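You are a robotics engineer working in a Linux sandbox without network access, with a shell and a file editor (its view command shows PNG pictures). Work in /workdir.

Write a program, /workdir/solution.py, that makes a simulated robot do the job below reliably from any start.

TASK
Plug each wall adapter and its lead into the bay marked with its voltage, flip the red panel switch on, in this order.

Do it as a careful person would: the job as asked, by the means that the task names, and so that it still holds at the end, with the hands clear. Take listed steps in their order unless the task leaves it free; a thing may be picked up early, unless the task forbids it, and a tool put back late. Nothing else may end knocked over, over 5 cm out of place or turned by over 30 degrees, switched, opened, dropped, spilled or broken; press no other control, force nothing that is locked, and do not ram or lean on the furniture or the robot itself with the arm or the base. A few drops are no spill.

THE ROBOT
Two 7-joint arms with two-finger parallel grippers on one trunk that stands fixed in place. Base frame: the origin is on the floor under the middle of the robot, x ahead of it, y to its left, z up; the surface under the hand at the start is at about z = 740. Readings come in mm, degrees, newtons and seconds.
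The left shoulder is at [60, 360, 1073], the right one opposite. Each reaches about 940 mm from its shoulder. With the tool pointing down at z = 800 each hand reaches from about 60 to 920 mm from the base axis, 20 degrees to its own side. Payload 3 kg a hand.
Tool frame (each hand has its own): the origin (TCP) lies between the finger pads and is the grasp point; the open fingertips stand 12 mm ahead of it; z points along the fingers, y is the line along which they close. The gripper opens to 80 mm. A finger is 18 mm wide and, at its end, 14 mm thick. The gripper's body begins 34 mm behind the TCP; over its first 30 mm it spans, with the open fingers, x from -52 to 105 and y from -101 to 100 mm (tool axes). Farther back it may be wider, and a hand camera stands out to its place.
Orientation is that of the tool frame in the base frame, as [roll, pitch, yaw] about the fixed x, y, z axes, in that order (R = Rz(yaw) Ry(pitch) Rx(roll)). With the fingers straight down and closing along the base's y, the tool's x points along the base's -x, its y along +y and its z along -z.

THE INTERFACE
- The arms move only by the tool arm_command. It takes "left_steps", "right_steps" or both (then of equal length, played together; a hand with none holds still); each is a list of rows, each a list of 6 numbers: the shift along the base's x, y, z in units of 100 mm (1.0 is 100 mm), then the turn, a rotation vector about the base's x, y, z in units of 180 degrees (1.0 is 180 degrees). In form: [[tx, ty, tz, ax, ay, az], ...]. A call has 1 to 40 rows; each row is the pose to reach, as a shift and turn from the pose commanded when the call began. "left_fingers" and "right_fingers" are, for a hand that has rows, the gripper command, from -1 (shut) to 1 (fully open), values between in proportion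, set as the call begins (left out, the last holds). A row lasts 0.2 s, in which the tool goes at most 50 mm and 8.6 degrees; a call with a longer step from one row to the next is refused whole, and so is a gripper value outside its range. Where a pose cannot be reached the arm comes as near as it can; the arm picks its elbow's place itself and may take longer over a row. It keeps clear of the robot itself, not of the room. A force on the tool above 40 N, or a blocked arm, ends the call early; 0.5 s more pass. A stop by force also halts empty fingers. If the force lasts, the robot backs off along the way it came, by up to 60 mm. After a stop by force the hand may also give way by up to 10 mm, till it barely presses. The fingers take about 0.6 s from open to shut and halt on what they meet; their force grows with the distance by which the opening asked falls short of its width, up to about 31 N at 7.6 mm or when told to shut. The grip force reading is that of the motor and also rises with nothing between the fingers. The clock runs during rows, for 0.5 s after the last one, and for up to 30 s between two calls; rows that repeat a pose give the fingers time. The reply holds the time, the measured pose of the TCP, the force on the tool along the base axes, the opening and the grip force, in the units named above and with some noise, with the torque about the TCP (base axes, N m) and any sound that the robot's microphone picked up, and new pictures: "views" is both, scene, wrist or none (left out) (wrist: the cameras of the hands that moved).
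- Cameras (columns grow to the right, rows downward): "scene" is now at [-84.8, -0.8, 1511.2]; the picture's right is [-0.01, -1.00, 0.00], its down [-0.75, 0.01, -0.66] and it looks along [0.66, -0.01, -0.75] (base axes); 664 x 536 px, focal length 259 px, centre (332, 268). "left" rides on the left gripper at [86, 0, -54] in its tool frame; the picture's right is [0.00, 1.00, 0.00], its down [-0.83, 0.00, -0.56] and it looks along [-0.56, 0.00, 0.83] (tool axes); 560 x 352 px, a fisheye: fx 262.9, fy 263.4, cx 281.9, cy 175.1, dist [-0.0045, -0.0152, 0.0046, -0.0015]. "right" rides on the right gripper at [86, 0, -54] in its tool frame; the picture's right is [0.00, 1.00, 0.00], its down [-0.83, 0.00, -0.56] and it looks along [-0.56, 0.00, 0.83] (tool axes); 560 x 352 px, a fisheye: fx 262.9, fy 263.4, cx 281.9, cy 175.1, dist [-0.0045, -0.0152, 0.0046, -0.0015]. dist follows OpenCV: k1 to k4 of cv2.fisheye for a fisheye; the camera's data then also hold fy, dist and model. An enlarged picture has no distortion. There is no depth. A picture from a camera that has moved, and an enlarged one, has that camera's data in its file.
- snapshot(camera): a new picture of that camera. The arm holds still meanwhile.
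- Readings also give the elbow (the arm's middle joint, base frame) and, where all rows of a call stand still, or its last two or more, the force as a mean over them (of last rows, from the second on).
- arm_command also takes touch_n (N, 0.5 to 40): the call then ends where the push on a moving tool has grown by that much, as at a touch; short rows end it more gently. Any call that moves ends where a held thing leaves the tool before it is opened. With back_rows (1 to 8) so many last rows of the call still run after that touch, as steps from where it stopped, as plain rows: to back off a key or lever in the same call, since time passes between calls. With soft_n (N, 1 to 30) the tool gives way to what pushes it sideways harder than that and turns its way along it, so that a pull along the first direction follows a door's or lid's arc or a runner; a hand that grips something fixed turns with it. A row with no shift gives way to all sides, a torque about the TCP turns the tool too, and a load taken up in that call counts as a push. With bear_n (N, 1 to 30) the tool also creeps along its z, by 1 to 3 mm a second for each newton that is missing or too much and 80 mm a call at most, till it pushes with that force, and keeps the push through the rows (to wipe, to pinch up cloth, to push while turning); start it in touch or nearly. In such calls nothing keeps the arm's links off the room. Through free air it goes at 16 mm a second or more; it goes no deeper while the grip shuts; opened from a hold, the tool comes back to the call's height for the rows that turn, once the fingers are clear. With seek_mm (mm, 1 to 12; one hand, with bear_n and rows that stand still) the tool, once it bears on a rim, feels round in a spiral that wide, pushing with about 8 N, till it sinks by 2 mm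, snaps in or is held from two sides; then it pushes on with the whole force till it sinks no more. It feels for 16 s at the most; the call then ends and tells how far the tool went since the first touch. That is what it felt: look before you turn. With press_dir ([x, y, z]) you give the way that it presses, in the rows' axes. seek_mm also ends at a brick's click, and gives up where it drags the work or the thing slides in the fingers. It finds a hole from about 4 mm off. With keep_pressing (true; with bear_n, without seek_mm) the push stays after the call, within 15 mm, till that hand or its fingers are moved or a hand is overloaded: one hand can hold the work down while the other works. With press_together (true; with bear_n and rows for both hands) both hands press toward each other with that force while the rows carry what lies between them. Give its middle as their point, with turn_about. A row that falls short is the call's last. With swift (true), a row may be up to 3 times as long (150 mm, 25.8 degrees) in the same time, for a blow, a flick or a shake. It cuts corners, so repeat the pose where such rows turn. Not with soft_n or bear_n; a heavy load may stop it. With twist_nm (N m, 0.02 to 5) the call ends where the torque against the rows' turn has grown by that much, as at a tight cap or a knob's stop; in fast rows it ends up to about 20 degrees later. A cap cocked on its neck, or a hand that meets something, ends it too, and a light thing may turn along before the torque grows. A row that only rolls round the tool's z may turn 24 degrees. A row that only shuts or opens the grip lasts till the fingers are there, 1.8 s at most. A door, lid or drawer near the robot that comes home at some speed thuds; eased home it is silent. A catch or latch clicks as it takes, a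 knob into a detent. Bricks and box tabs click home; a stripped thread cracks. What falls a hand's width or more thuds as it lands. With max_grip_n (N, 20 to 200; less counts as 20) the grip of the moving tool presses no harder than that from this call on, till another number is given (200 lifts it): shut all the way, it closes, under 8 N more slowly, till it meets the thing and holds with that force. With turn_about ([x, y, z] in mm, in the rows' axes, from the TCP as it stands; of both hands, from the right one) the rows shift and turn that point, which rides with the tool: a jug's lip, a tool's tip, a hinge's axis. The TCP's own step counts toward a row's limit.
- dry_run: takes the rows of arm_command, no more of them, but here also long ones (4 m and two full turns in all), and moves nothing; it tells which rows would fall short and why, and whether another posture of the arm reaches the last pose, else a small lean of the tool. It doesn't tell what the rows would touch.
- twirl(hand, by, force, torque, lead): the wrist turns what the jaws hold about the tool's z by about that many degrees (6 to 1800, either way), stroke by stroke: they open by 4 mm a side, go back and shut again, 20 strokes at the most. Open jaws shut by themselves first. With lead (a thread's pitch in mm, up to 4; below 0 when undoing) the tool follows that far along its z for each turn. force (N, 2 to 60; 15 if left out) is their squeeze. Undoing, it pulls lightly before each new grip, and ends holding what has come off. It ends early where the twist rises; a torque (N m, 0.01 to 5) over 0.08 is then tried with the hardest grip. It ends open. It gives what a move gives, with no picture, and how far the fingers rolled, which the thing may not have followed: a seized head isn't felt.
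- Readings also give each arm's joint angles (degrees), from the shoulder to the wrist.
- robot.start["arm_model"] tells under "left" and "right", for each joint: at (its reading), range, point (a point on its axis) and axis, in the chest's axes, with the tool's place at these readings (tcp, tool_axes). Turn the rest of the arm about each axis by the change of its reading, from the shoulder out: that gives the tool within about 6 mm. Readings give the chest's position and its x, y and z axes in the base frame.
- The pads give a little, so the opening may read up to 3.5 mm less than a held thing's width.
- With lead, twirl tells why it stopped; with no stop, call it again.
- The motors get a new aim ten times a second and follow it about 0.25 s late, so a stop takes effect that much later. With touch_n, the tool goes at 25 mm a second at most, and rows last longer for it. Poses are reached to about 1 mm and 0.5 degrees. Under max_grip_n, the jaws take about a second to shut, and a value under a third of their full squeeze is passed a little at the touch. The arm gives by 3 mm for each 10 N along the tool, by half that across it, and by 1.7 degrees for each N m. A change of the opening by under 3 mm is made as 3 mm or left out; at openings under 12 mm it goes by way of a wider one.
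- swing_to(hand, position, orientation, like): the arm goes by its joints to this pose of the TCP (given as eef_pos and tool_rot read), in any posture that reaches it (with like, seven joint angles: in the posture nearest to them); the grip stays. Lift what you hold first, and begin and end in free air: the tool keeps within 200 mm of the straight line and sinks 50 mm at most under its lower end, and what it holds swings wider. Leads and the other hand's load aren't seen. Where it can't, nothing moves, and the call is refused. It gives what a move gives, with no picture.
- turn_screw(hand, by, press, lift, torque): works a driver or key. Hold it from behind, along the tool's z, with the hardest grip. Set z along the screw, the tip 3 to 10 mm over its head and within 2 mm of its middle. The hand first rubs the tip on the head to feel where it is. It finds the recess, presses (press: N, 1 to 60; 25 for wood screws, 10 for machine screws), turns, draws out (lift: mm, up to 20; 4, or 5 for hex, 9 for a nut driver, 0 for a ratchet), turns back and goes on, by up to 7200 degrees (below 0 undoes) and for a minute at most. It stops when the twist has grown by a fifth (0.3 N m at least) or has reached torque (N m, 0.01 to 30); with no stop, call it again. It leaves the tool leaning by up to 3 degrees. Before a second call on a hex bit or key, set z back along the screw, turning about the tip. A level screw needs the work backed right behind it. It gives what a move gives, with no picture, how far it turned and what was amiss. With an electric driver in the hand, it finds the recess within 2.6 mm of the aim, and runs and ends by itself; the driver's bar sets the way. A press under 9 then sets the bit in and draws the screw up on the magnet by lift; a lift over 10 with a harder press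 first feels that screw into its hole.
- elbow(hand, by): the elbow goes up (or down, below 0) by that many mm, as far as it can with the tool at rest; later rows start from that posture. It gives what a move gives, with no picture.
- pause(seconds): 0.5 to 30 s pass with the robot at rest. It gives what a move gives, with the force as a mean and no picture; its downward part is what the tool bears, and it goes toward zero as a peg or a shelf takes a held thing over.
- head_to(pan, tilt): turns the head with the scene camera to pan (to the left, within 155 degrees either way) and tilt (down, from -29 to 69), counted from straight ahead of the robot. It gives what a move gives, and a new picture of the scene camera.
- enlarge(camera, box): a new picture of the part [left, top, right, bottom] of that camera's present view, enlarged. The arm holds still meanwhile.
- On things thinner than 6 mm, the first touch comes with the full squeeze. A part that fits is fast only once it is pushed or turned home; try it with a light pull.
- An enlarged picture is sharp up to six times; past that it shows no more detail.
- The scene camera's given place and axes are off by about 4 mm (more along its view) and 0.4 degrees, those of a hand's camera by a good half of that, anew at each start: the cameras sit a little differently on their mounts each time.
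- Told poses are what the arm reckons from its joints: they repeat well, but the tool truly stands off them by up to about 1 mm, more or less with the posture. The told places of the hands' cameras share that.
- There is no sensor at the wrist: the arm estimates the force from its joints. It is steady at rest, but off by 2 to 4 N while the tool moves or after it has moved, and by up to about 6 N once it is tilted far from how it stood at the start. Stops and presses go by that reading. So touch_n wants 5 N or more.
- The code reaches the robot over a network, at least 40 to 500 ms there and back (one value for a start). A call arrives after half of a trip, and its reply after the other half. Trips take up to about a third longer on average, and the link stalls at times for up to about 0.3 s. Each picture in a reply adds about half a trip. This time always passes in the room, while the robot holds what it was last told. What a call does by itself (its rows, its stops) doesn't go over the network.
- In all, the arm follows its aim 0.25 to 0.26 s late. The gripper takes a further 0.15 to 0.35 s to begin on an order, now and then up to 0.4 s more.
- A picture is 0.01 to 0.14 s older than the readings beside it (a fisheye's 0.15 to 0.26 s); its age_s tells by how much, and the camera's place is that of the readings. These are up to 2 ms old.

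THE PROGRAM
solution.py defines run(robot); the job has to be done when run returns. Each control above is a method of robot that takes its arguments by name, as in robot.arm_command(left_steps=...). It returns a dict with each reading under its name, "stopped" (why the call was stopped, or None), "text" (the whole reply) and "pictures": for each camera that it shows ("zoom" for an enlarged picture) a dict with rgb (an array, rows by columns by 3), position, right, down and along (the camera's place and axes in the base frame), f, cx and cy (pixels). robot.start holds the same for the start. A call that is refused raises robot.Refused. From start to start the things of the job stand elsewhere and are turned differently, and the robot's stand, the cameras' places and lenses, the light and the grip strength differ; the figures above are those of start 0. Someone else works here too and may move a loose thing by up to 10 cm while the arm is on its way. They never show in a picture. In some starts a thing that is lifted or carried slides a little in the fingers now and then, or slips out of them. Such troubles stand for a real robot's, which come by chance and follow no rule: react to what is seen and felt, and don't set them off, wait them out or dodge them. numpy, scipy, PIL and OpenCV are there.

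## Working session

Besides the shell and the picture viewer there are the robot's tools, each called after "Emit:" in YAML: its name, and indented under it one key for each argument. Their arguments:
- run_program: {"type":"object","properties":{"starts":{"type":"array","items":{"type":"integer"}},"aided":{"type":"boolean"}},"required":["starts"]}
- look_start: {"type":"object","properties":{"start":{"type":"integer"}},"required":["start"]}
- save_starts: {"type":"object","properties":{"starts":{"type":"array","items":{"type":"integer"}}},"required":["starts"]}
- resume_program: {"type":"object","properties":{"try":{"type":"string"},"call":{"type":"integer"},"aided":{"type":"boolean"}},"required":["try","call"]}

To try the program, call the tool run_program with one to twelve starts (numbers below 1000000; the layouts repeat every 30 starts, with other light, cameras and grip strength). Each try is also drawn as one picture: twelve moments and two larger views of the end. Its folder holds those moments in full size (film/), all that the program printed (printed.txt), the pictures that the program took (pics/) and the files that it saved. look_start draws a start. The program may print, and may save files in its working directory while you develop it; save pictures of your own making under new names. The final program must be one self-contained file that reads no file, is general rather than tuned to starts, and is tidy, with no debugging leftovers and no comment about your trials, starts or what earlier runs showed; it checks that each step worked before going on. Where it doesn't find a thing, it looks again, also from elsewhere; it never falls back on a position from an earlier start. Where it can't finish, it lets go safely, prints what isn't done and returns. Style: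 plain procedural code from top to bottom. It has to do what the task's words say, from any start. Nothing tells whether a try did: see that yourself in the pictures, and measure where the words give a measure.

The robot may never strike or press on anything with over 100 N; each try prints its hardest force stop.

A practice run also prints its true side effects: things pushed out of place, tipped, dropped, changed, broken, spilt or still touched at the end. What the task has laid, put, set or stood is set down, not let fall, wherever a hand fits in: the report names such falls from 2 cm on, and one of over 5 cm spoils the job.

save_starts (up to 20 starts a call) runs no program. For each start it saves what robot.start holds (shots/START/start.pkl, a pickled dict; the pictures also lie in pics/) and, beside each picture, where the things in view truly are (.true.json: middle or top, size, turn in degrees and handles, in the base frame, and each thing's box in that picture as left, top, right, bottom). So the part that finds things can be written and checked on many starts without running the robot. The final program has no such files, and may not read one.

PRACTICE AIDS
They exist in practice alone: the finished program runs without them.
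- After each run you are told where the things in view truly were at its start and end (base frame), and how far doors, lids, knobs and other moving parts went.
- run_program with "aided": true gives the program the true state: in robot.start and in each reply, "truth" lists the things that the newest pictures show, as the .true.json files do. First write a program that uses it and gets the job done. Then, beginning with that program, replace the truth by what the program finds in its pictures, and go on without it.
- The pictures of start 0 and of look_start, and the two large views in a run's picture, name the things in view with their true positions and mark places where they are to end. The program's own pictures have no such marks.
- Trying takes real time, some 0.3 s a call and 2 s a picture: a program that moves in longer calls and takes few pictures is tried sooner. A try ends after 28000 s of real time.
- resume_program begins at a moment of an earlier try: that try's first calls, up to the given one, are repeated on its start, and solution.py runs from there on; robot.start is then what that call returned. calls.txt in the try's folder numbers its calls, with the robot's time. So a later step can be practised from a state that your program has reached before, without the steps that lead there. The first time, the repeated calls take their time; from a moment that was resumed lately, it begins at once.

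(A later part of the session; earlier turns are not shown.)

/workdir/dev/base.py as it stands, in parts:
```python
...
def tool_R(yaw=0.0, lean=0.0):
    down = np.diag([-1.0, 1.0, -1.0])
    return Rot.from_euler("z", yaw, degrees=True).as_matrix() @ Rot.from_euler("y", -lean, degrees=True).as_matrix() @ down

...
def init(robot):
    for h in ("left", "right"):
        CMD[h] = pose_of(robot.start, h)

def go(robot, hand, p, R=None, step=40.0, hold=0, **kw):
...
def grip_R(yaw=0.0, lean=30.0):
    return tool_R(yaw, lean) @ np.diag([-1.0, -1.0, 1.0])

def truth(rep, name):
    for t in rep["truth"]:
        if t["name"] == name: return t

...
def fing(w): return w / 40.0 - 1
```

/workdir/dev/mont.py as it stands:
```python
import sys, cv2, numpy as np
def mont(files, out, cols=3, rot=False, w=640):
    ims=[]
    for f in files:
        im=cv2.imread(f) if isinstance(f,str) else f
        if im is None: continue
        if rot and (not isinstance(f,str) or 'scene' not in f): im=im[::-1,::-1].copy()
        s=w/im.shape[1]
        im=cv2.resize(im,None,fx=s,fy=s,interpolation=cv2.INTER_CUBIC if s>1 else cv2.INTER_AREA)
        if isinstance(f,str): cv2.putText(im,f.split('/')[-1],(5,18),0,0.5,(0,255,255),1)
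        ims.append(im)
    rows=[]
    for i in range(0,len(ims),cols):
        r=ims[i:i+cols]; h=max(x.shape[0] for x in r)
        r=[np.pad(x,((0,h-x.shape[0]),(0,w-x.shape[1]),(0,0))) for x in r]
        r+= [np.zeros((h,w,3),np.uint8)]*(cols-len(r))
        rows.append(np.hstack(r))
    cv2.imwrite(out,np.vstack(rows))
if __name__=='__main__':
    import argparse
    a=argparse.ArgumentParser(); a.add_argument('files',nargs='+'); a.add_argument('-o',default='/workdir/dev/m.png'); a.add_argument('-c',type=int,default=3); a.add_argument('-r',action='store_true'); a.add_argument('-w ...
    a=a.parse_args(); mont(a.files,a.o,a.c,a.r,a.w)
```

```bash
cd /workdir; sed -e 's/ q \[[^]]*\]//' runs/006_start0/printed.txt | cut -c1-200; P=runs/006_start0/pics; python3 dev/mont.py $(ls $P/*right.png $P/*zoom.png | sort | tail -n 12 ) -c 4 -w 460 -o dev/m1.png
```

```text
 t 8.2 [604.0, -250.1, 815.2] [-179.9, -24.9, -10.0] F [0.3, 3.6, 1.1] M [-0.42, 0.15, 0.03] w 21.8 0.0 []
 t 10.2 [603.7, -250.0, 755.2] [-179.9, -25.0, -10.0] F [-0.2, 1.8, -0.6] M [-0.21, -0.03, 0.14] w 21.8 0.1 []
 t 12.3 [603.7, -250.0, 755.2] [-179.9, -24.9, -10.0] F [-0.1, 1.8, 0.2] M [-0.25, -0.05, 0.12] w 9.7 30.8 []
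    [('fifteen volt wall adapter', [601.0, -193.0, 754.0], -100.0, 90), ('fifteen volt barrel plug', [609.0, -251.0, 746.0], -100.0, 90)]
 t 14.6 [583.7, -250.0, 794.7] [-179.9, -25.0, -10.0] F [2.0, 3.8, -1.5] M [-0.32, 0.03, -0.02] w 9.7 31.0 []
    [('fifteen volt wall adapter', [601.0, -193.0, 754.0], -100.0, 90), ('fifteen volt barrel plug', [589.0, -251.0, 785.0], -100.0, 90)]
 t 16.9 [600.6, -100.7, 800.0] [179.9, -25.0, 20.2] F [-0.3, 1.8, -1.3] M [-0.16, -0.03, 0.1] w 9.7 31.4 []
 t 19.1 [559.9, -249.6, 800.3] [-179.9, -25.0, -20.1] F [0.8, 4.6, -0.7] M [-0.39, 0.03, -0.01] w 9.7 30.9 []
 t 21.2 [600.5, -99.8, 800.6] [180.0, -25.1, 19.9] F [0.3, 1.2, -1.1] M [-0.19, -0.17, 0.03] w 9.7 30.7 []
 t 23.3 [559.3, -250.2, 800.1] [-179.8, -25.1, -20.1] F [3.1, 1.1, -0.8] M [-0.23, 0.21, 0.11] w 9.6 31.1 []
 t 27.0 [560.0, -64.2, 809.5] [179.9, -24.9, 0.0] F [0.4, 2.8, -1.6] M [-0.31, -0.15, 0.05] w 9.6 31.2 []
    [('fifteen volt wall adapter', [601.0, -193.0, 754.0], -100.0, 90), ('fifteen volt barrel plug', [565.0, -64.0, 800.0], -90.0, 90)]
 t 29.9 [657.0, -64.4, 789.8] [179.9, -24.9, -0.1] F [1.4, 2.7, 1.1] M [-0.22, 0.19, 0.05] w 9.6 31.6 []
    [('fifteen volt wall adapter', [601.0, -193.0, 754.0], -100.0, 90), ('fifteen volt barrel plug', [662.0, -64.0, 780.0], -90.0, 90)]
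 t 31.3 [665.6, -64.0, 789.8] [179.9, -24.9, 0.0] F [0.9, 3.8, 1.2] M [-0.36, 0.17, -0.04] w 9.6 31.5 []
 t 32.6 [667.8, -64.1, 789.9] [179.9, -24.9, -0.1] F [0.2, 4.6, 1.2] M [-0.44, 0.1, -0.11] w 9.6 30.6 []
 t 33.9 [669.1, -64.0, 790.0] [179.9, -24.9, 0.0] F [-2.2, 4.0, 0.5] M [-0.33, 0.09, -0.08] w 9.6 30.7 []
 t 35.2 [670.6, -64.1, 790.1] [179.8, -24.8, 0.0] F [-3.6, 2.5, 2.1] M [-0.22, 0.19, 0.03] w 9.6 31.1 []
 t 36.5 [672.0, -64.4, 790.0] [179.8, -24.8, 0.0] F [-5.7, 2.9, 1.4] M [-0.29, 0.08, -0.01] w 9.6 31.1 []
 t 37.8 [673.2, -64.1, 790.3] [179.7, -24.7, 0.1] F [-9.6, 0.9, 2.2] M [-0.26, -0.05, -0.02] w 9.7 31.0 []
 t 39.1 [676.0, -64.1, 790.0] [179.8, -24.8, 0.0] F [-7.1, 1.8, 0.8] M [-0.35, -0.1, 0.06] w 9.7 31.0 []
 t 40.4 [678.0, -63.9, 790.0] [179.8, -24.8, 0.0] F [-8.3, 1.2, 1.9] M [-0.25, -0.12, 0.09] w 9.7 31.2 ['heard: snap']
 t 41.7 [678.2, -63.9, 789.9] [179.7, -24.7, 0.0] F [-13.1, 0.9, 2.5] M [-0.2, -0.07, 0.11] w 9.7 31.2 []
 t 43.1 [678.7, -63.9, 789.5] [179.7, -24.5, 0.0] F [-16.3, 0.6, 2.2] M [-0.22, -0.04, 0.13] w 9.6 31.2 []
 t 44.4 [679.4, -64.2, 789.1] [179.7, -24.4, 0.0] F [-18.7, 0.2, 3.2] M [-0.25, 0.0, 0.07] w 9.6 31.2 []
 t 45.7 [679.5, -64.1, 789.1] [179.6, -24.3, 0.2] F [-23.7, -1.6, 4.1] M [-0.31, 0.03, 0.06] w 9.5 31.2 []
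 t 47.0 [679.5, -64.1, 789.1] [179.6, -24.3, 0.2] F [-23.8, -1.4, 4.0] M [-0.31, 0.02, 0.06] w 9.5 31.4 []
    [('fifteen volt wall adapter', [601.0, -193.0, 754.0], -100.0, 90), ('fifteen volt barrel plug', [682.0, -64.0, 780.0], -90.0, 90)]
 t 48.4 [679.3, -64.2, 788.9] [179.9, -24.9, 0.0] F [-2.2, 1.8, 0.3] M [-0.26, -0.12, 0.15] w 9.5 30.8 []
 t 50.1 [679.3, -64.2, 788.9] [179.9, -24.9, 0.0] F [-1.6, 2.0, 0.7] M [-0.26, -0.13, 0.14] w 19.5 0.1 []
 t 51.6 [664.7, -64.2, 829.2] [179.9, -24.9, -0.1] F [2.6, 3.1, -1.2] M [-0.3, 0.16, -0.06] w 19.5 0.1 []
    [('fifteen volt wall adapter', [601.0, -193.0, 754.0], -100.0, 90), ('fifteen volt barrel plug', [682.0, -64.0, 780.0], -90.0, 91)]
 t 53.8 [620.4, -237.3, 829.6] [179.9, -30.0, 0.2] F [-0.3, 2.3, -0.9] M [-0.25, -0.09, 0.03] w 0.0 24.2 []
 t 55.4 [640.1, -236.9, 784.6] [179.9, -30.0, 0.2] F [1.4, 2.8, 0.6] M [-0.24, 0.11, 0.0] w 0.0 24.4 []
 t 57.4 [656.0, -236.7, 778.0] [179.9, -30.0, 0.2] F [-2.6, 3.6, 0.5] M [-0.24, -0.2, -0.06] w 0.0 24.1 []
 t 58.8 [654.9, -237.0, 780.6] [179.9, -29.9, 0.3] F [-5.0, 2.9, -2.9] M [-0.29, -0.14, 0.0] w 0.0 24.6 []
 t 60.1 [653.3, -236.8, 782.9] [179.8, -29.8, 0.3] F [-7.5, 3.4, -5.4] M [-0.4, -0.23, -0.08] w 0.0 23.9 []
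 t 61.4 [651.8, -236.7, 787.4] [179.8, -29.7, 0.3] F [-11.2, 2.2, -6.5] M [-0.17, -0.18, 0.0] w 0.0 24.3 []
 t 62.7 [650.7, -236.7, 791.3] [179.7, -29.6, 0.5] F [-17.7, 1.3, -6.5] M [-0.15, -0.36, 0.06] w 0.0 24.4 []
 t 64.0 [650.0, -236.8, 796.7] [179.7, -29.7, 0.4] F [-20.6, 0.8, -1.4] M [-0.26, -0.11, -0.07] w 0.0 24.4 []
 t 65.3 [650.8, -236.8, 803.3] [179.9, -29.9, 0.3] F [-17.9, 1.3, 2.7] M [-0.24, -0.05, -0.1] w 0.0 24.1 ['heard: click']
 t 66.7 [653.5, -236.8, 805.5] [179.8, -29.9, 0.3] F [-10.4, 1.7, -1.9] M [-0.07, -0.12, -0.08] w 0.0 24.5 []
 t 68.0 [653.5, -236.9, 805.5] [179.7, -29.7, 0.4] F [-9.5, 2.7, -7.9] M [-0.07, -0.08, -0.07] w 0.0 24.1 []
 t 69.3 [652.6, -237.2, 807.1] [179.7, -29.4, 0.4] F [-9.2, 4.5, -13.0] M [-0.13, -0.05, -0.18] w 0.0 24.6 []
 t 70.6 [651.8, -237.3, 808.7] [179.6, -29.2, 0.5] F [-11.0, 3.4, -17.3] M [-0.21, -0.02, -0.21] w 0.0 24.3 []
 t 71.9 [616.4, -237.1, 817.6] [179.9, -30.0, 0.2] F [0.9, 3.5, 0.1] M [-0.43, 0.04, -0.08] w 0.0 24.5 []
    [('fifteen volt wall adapter', [601.0, -193.0, 754.0], -100.0, 90), ('fifteen volt barrel plug', [682.0, -64.0, 780.0], -90.0, 91)]
```

View /workdir/dev/m1.png

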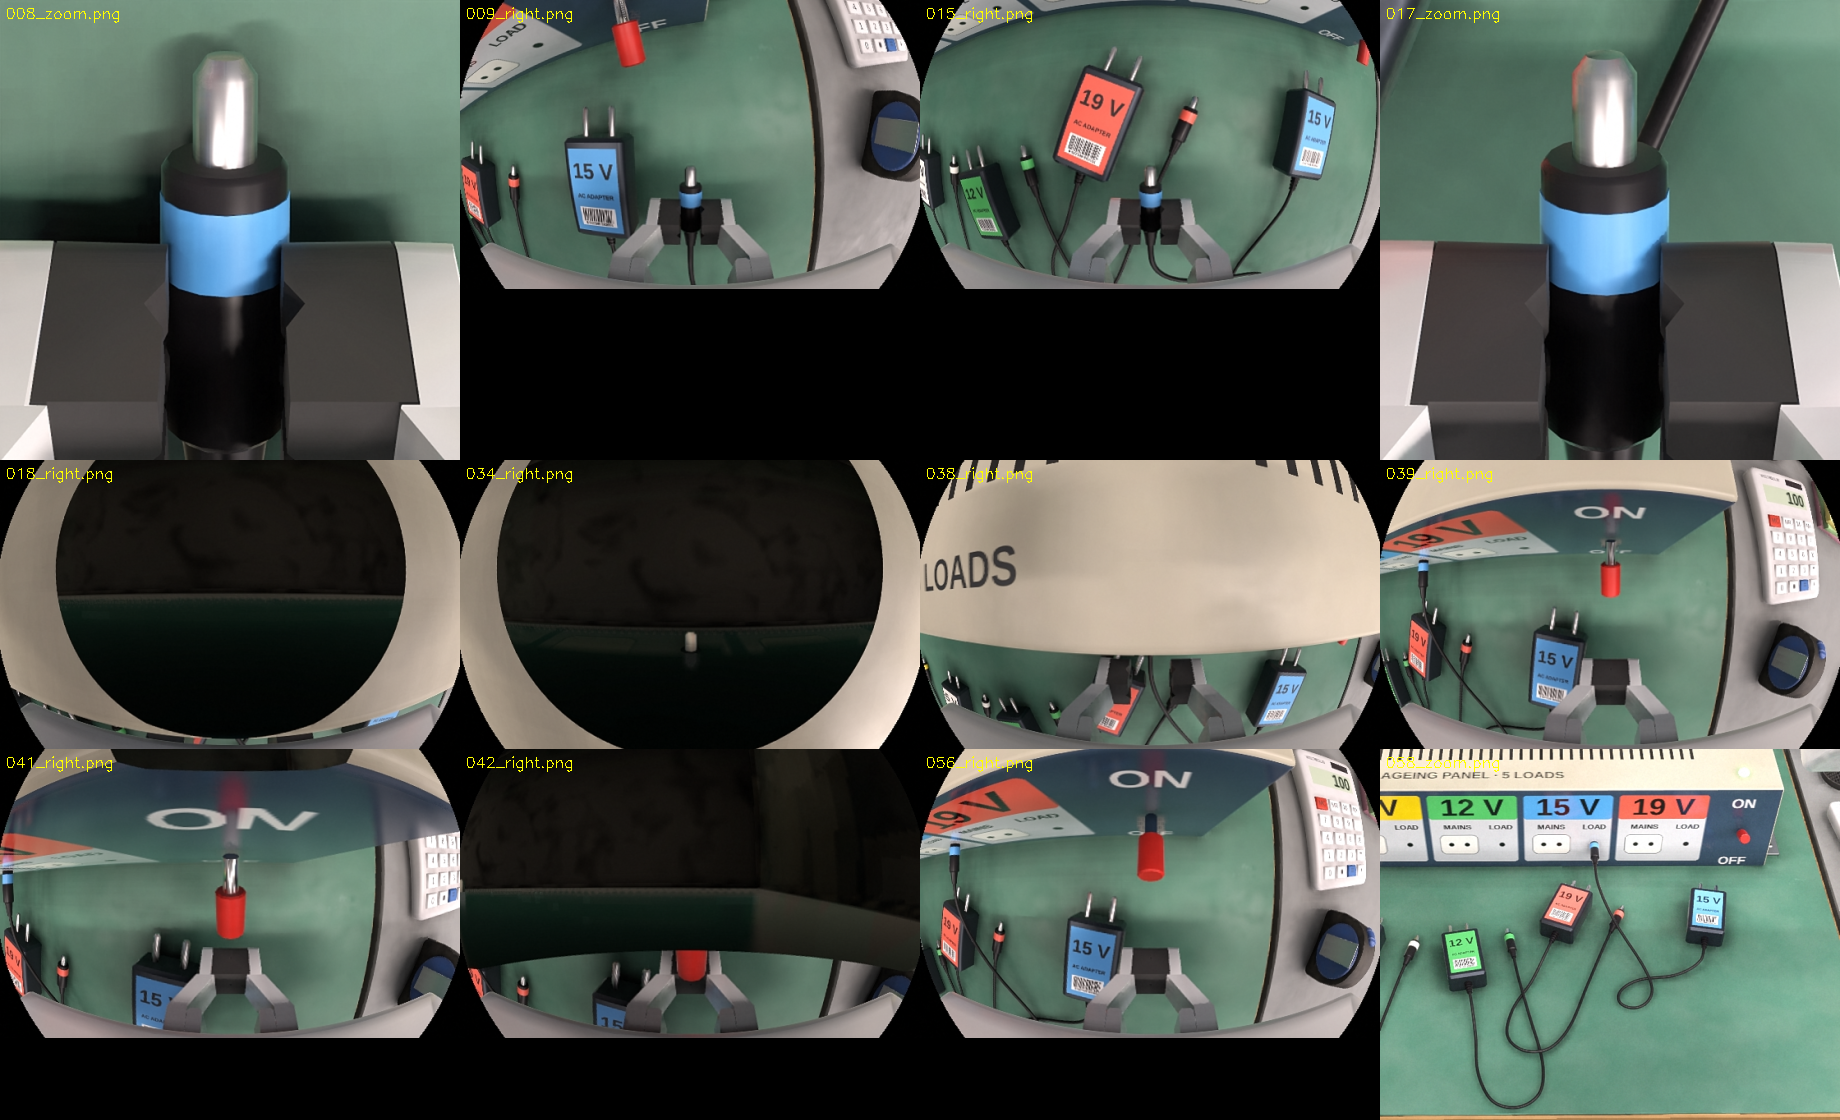

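```bash
cd /workdir; ls -la --time-style=full-iso runs/ runs/006_start0 | head -30; cat dev/base.py > solution.py; cat >> solution.py <<'EOF'

def proj(c, P):
    d = np.array(P, float) - c["position"]
    z = d @ c["along"]
    return np.array([c["cx"] + c["f"] * (d @ c["right"]) / z, c["cy"] + c["f"] * (d @ c["down"]) / z])

def run(robot):
    init(robot)
    log = []
    def keep(r, tag):
        log.append((tag, {k: v for k, v in r.items()}))
    keep(robot.start, "start")
    px, py, _ = truth(robot.start, "red panel switch")["pivot"]
    c = robot.start["pictures"]["scene"]
    for y0, y1 in ((-100, 330), (270, 700)):
        uv = np.array([proj(c, [px + x, py + y, z]) for x, z in ((0, 860), (-350, 740)) for y in (y0, y1)])
        box = [int(v) for v in (*uv.min(0), *(uv.max(0) + 1))]
        keep(robot.enlarge(camera="scene", box=box), "survey")
    for h, y, s, names in (("right", py + 150, 1, ("fifteen", "twelve")), ("left", py + 470, -1, ("five", "nine"))):
        keep(go(robot, h, [px - 110, y, 880], tool_R(0, 20), hold=2, views="wrist"), h + " cal0")
        go(robot, h, [px - 130, y, 950], tool_R(90 * s, 0))
        go(robot, h, [px - 130, y, 950], tool_R(179 * s, 0))
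        keep(go(robot, h, [px - 160, y, 840], grip_R(0, 50), hold=2, views="wrist"), h + " cal1")
        keep(robot.enlarge(camera=h, box=[142, 0, 422, 160]), h + " cal1z")
        for n in names:
            for kind, back, z, w in (("wall adapter", 10, 758, 58), ("barrel plug", 5.5, 755.3, 22)):
                t = truth(robot.start, n + " volt " + kind)
                yaw = t["yaw"] + 90
                f = np.array([math.cos(math.radians(yaw)), math.sin(math.radians(yaw)), 0])
                g = np.array(t["centre"]) - back * f; g[2] = z
                keep(go(robot, h, g + [0, 0, 60], grip_R(yaw, 25), hold=2, views="wrist", fingers=fing(w)), h + " hover " + t["name"])
        go(robot, h, [px - 100, y - s * 200, 1050], grip_R(0, 25))
    keep(robot.snapshot(camera="scene"), "end")
    pickle.dump(log, open("log.pkl", "wb"))
EOF
```

```text
runs/:
total 28
drwxr-xr-x 7 agent agent 4096 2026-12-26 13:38:40.589961620 +0000 .
drwxr-xr-x 7 agent agent 4096 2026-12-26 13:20:07.729914681 +0000 ..
drwxr-xr-x 4 agent agent 4096 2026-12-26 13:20:57.693916788 +0000 002_start0
drwxr-xr-x 4 agent agent 4096 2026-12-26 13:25:53.321929258 +0000 003_start0
drwxr-xr-x 4 agent agent 4096 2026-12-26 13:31:50.301944314 +0000 004_start0
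drwxr-xr-x 4 agent agent 4096 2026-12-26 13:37:23.749958379 +0000 005_start0
drwxr-xr-x 4 agent agent 4096 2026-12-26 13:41:05.113967715 +0000 006_start0

runs/006_start0:
total 1260
drwxr-xr-x 4 agent agent    4096 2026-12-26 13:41:05.113967715 +0000 .
drwxr-xr-x 7 agent agent    4096 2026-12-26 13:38:40.589961620 +0000 ..
-rw-r--r-- 1 agent agent     988 1970-01-01 00:00:00.000000000 +0000 calls.txt
drwxr-xr-x 2 agent agent    4096 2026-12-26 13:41:05.101967715 +0000 film
-rw-r--r-- 1 agent agent 1252690 1970-01-01 00:00:00.000000000 +0000 film.png
drwxr-xr-x 2 agent agent    4096 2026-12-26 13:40:47.975624836 +0000 pics
-rw-r--r-- 1 agent agent    7265 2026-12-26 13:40:47.985966993 +0000 printed.txt
-rw-r--r-- 1 agent agent    4303 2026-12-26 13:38:40.593346585 +0000 solution.py
```

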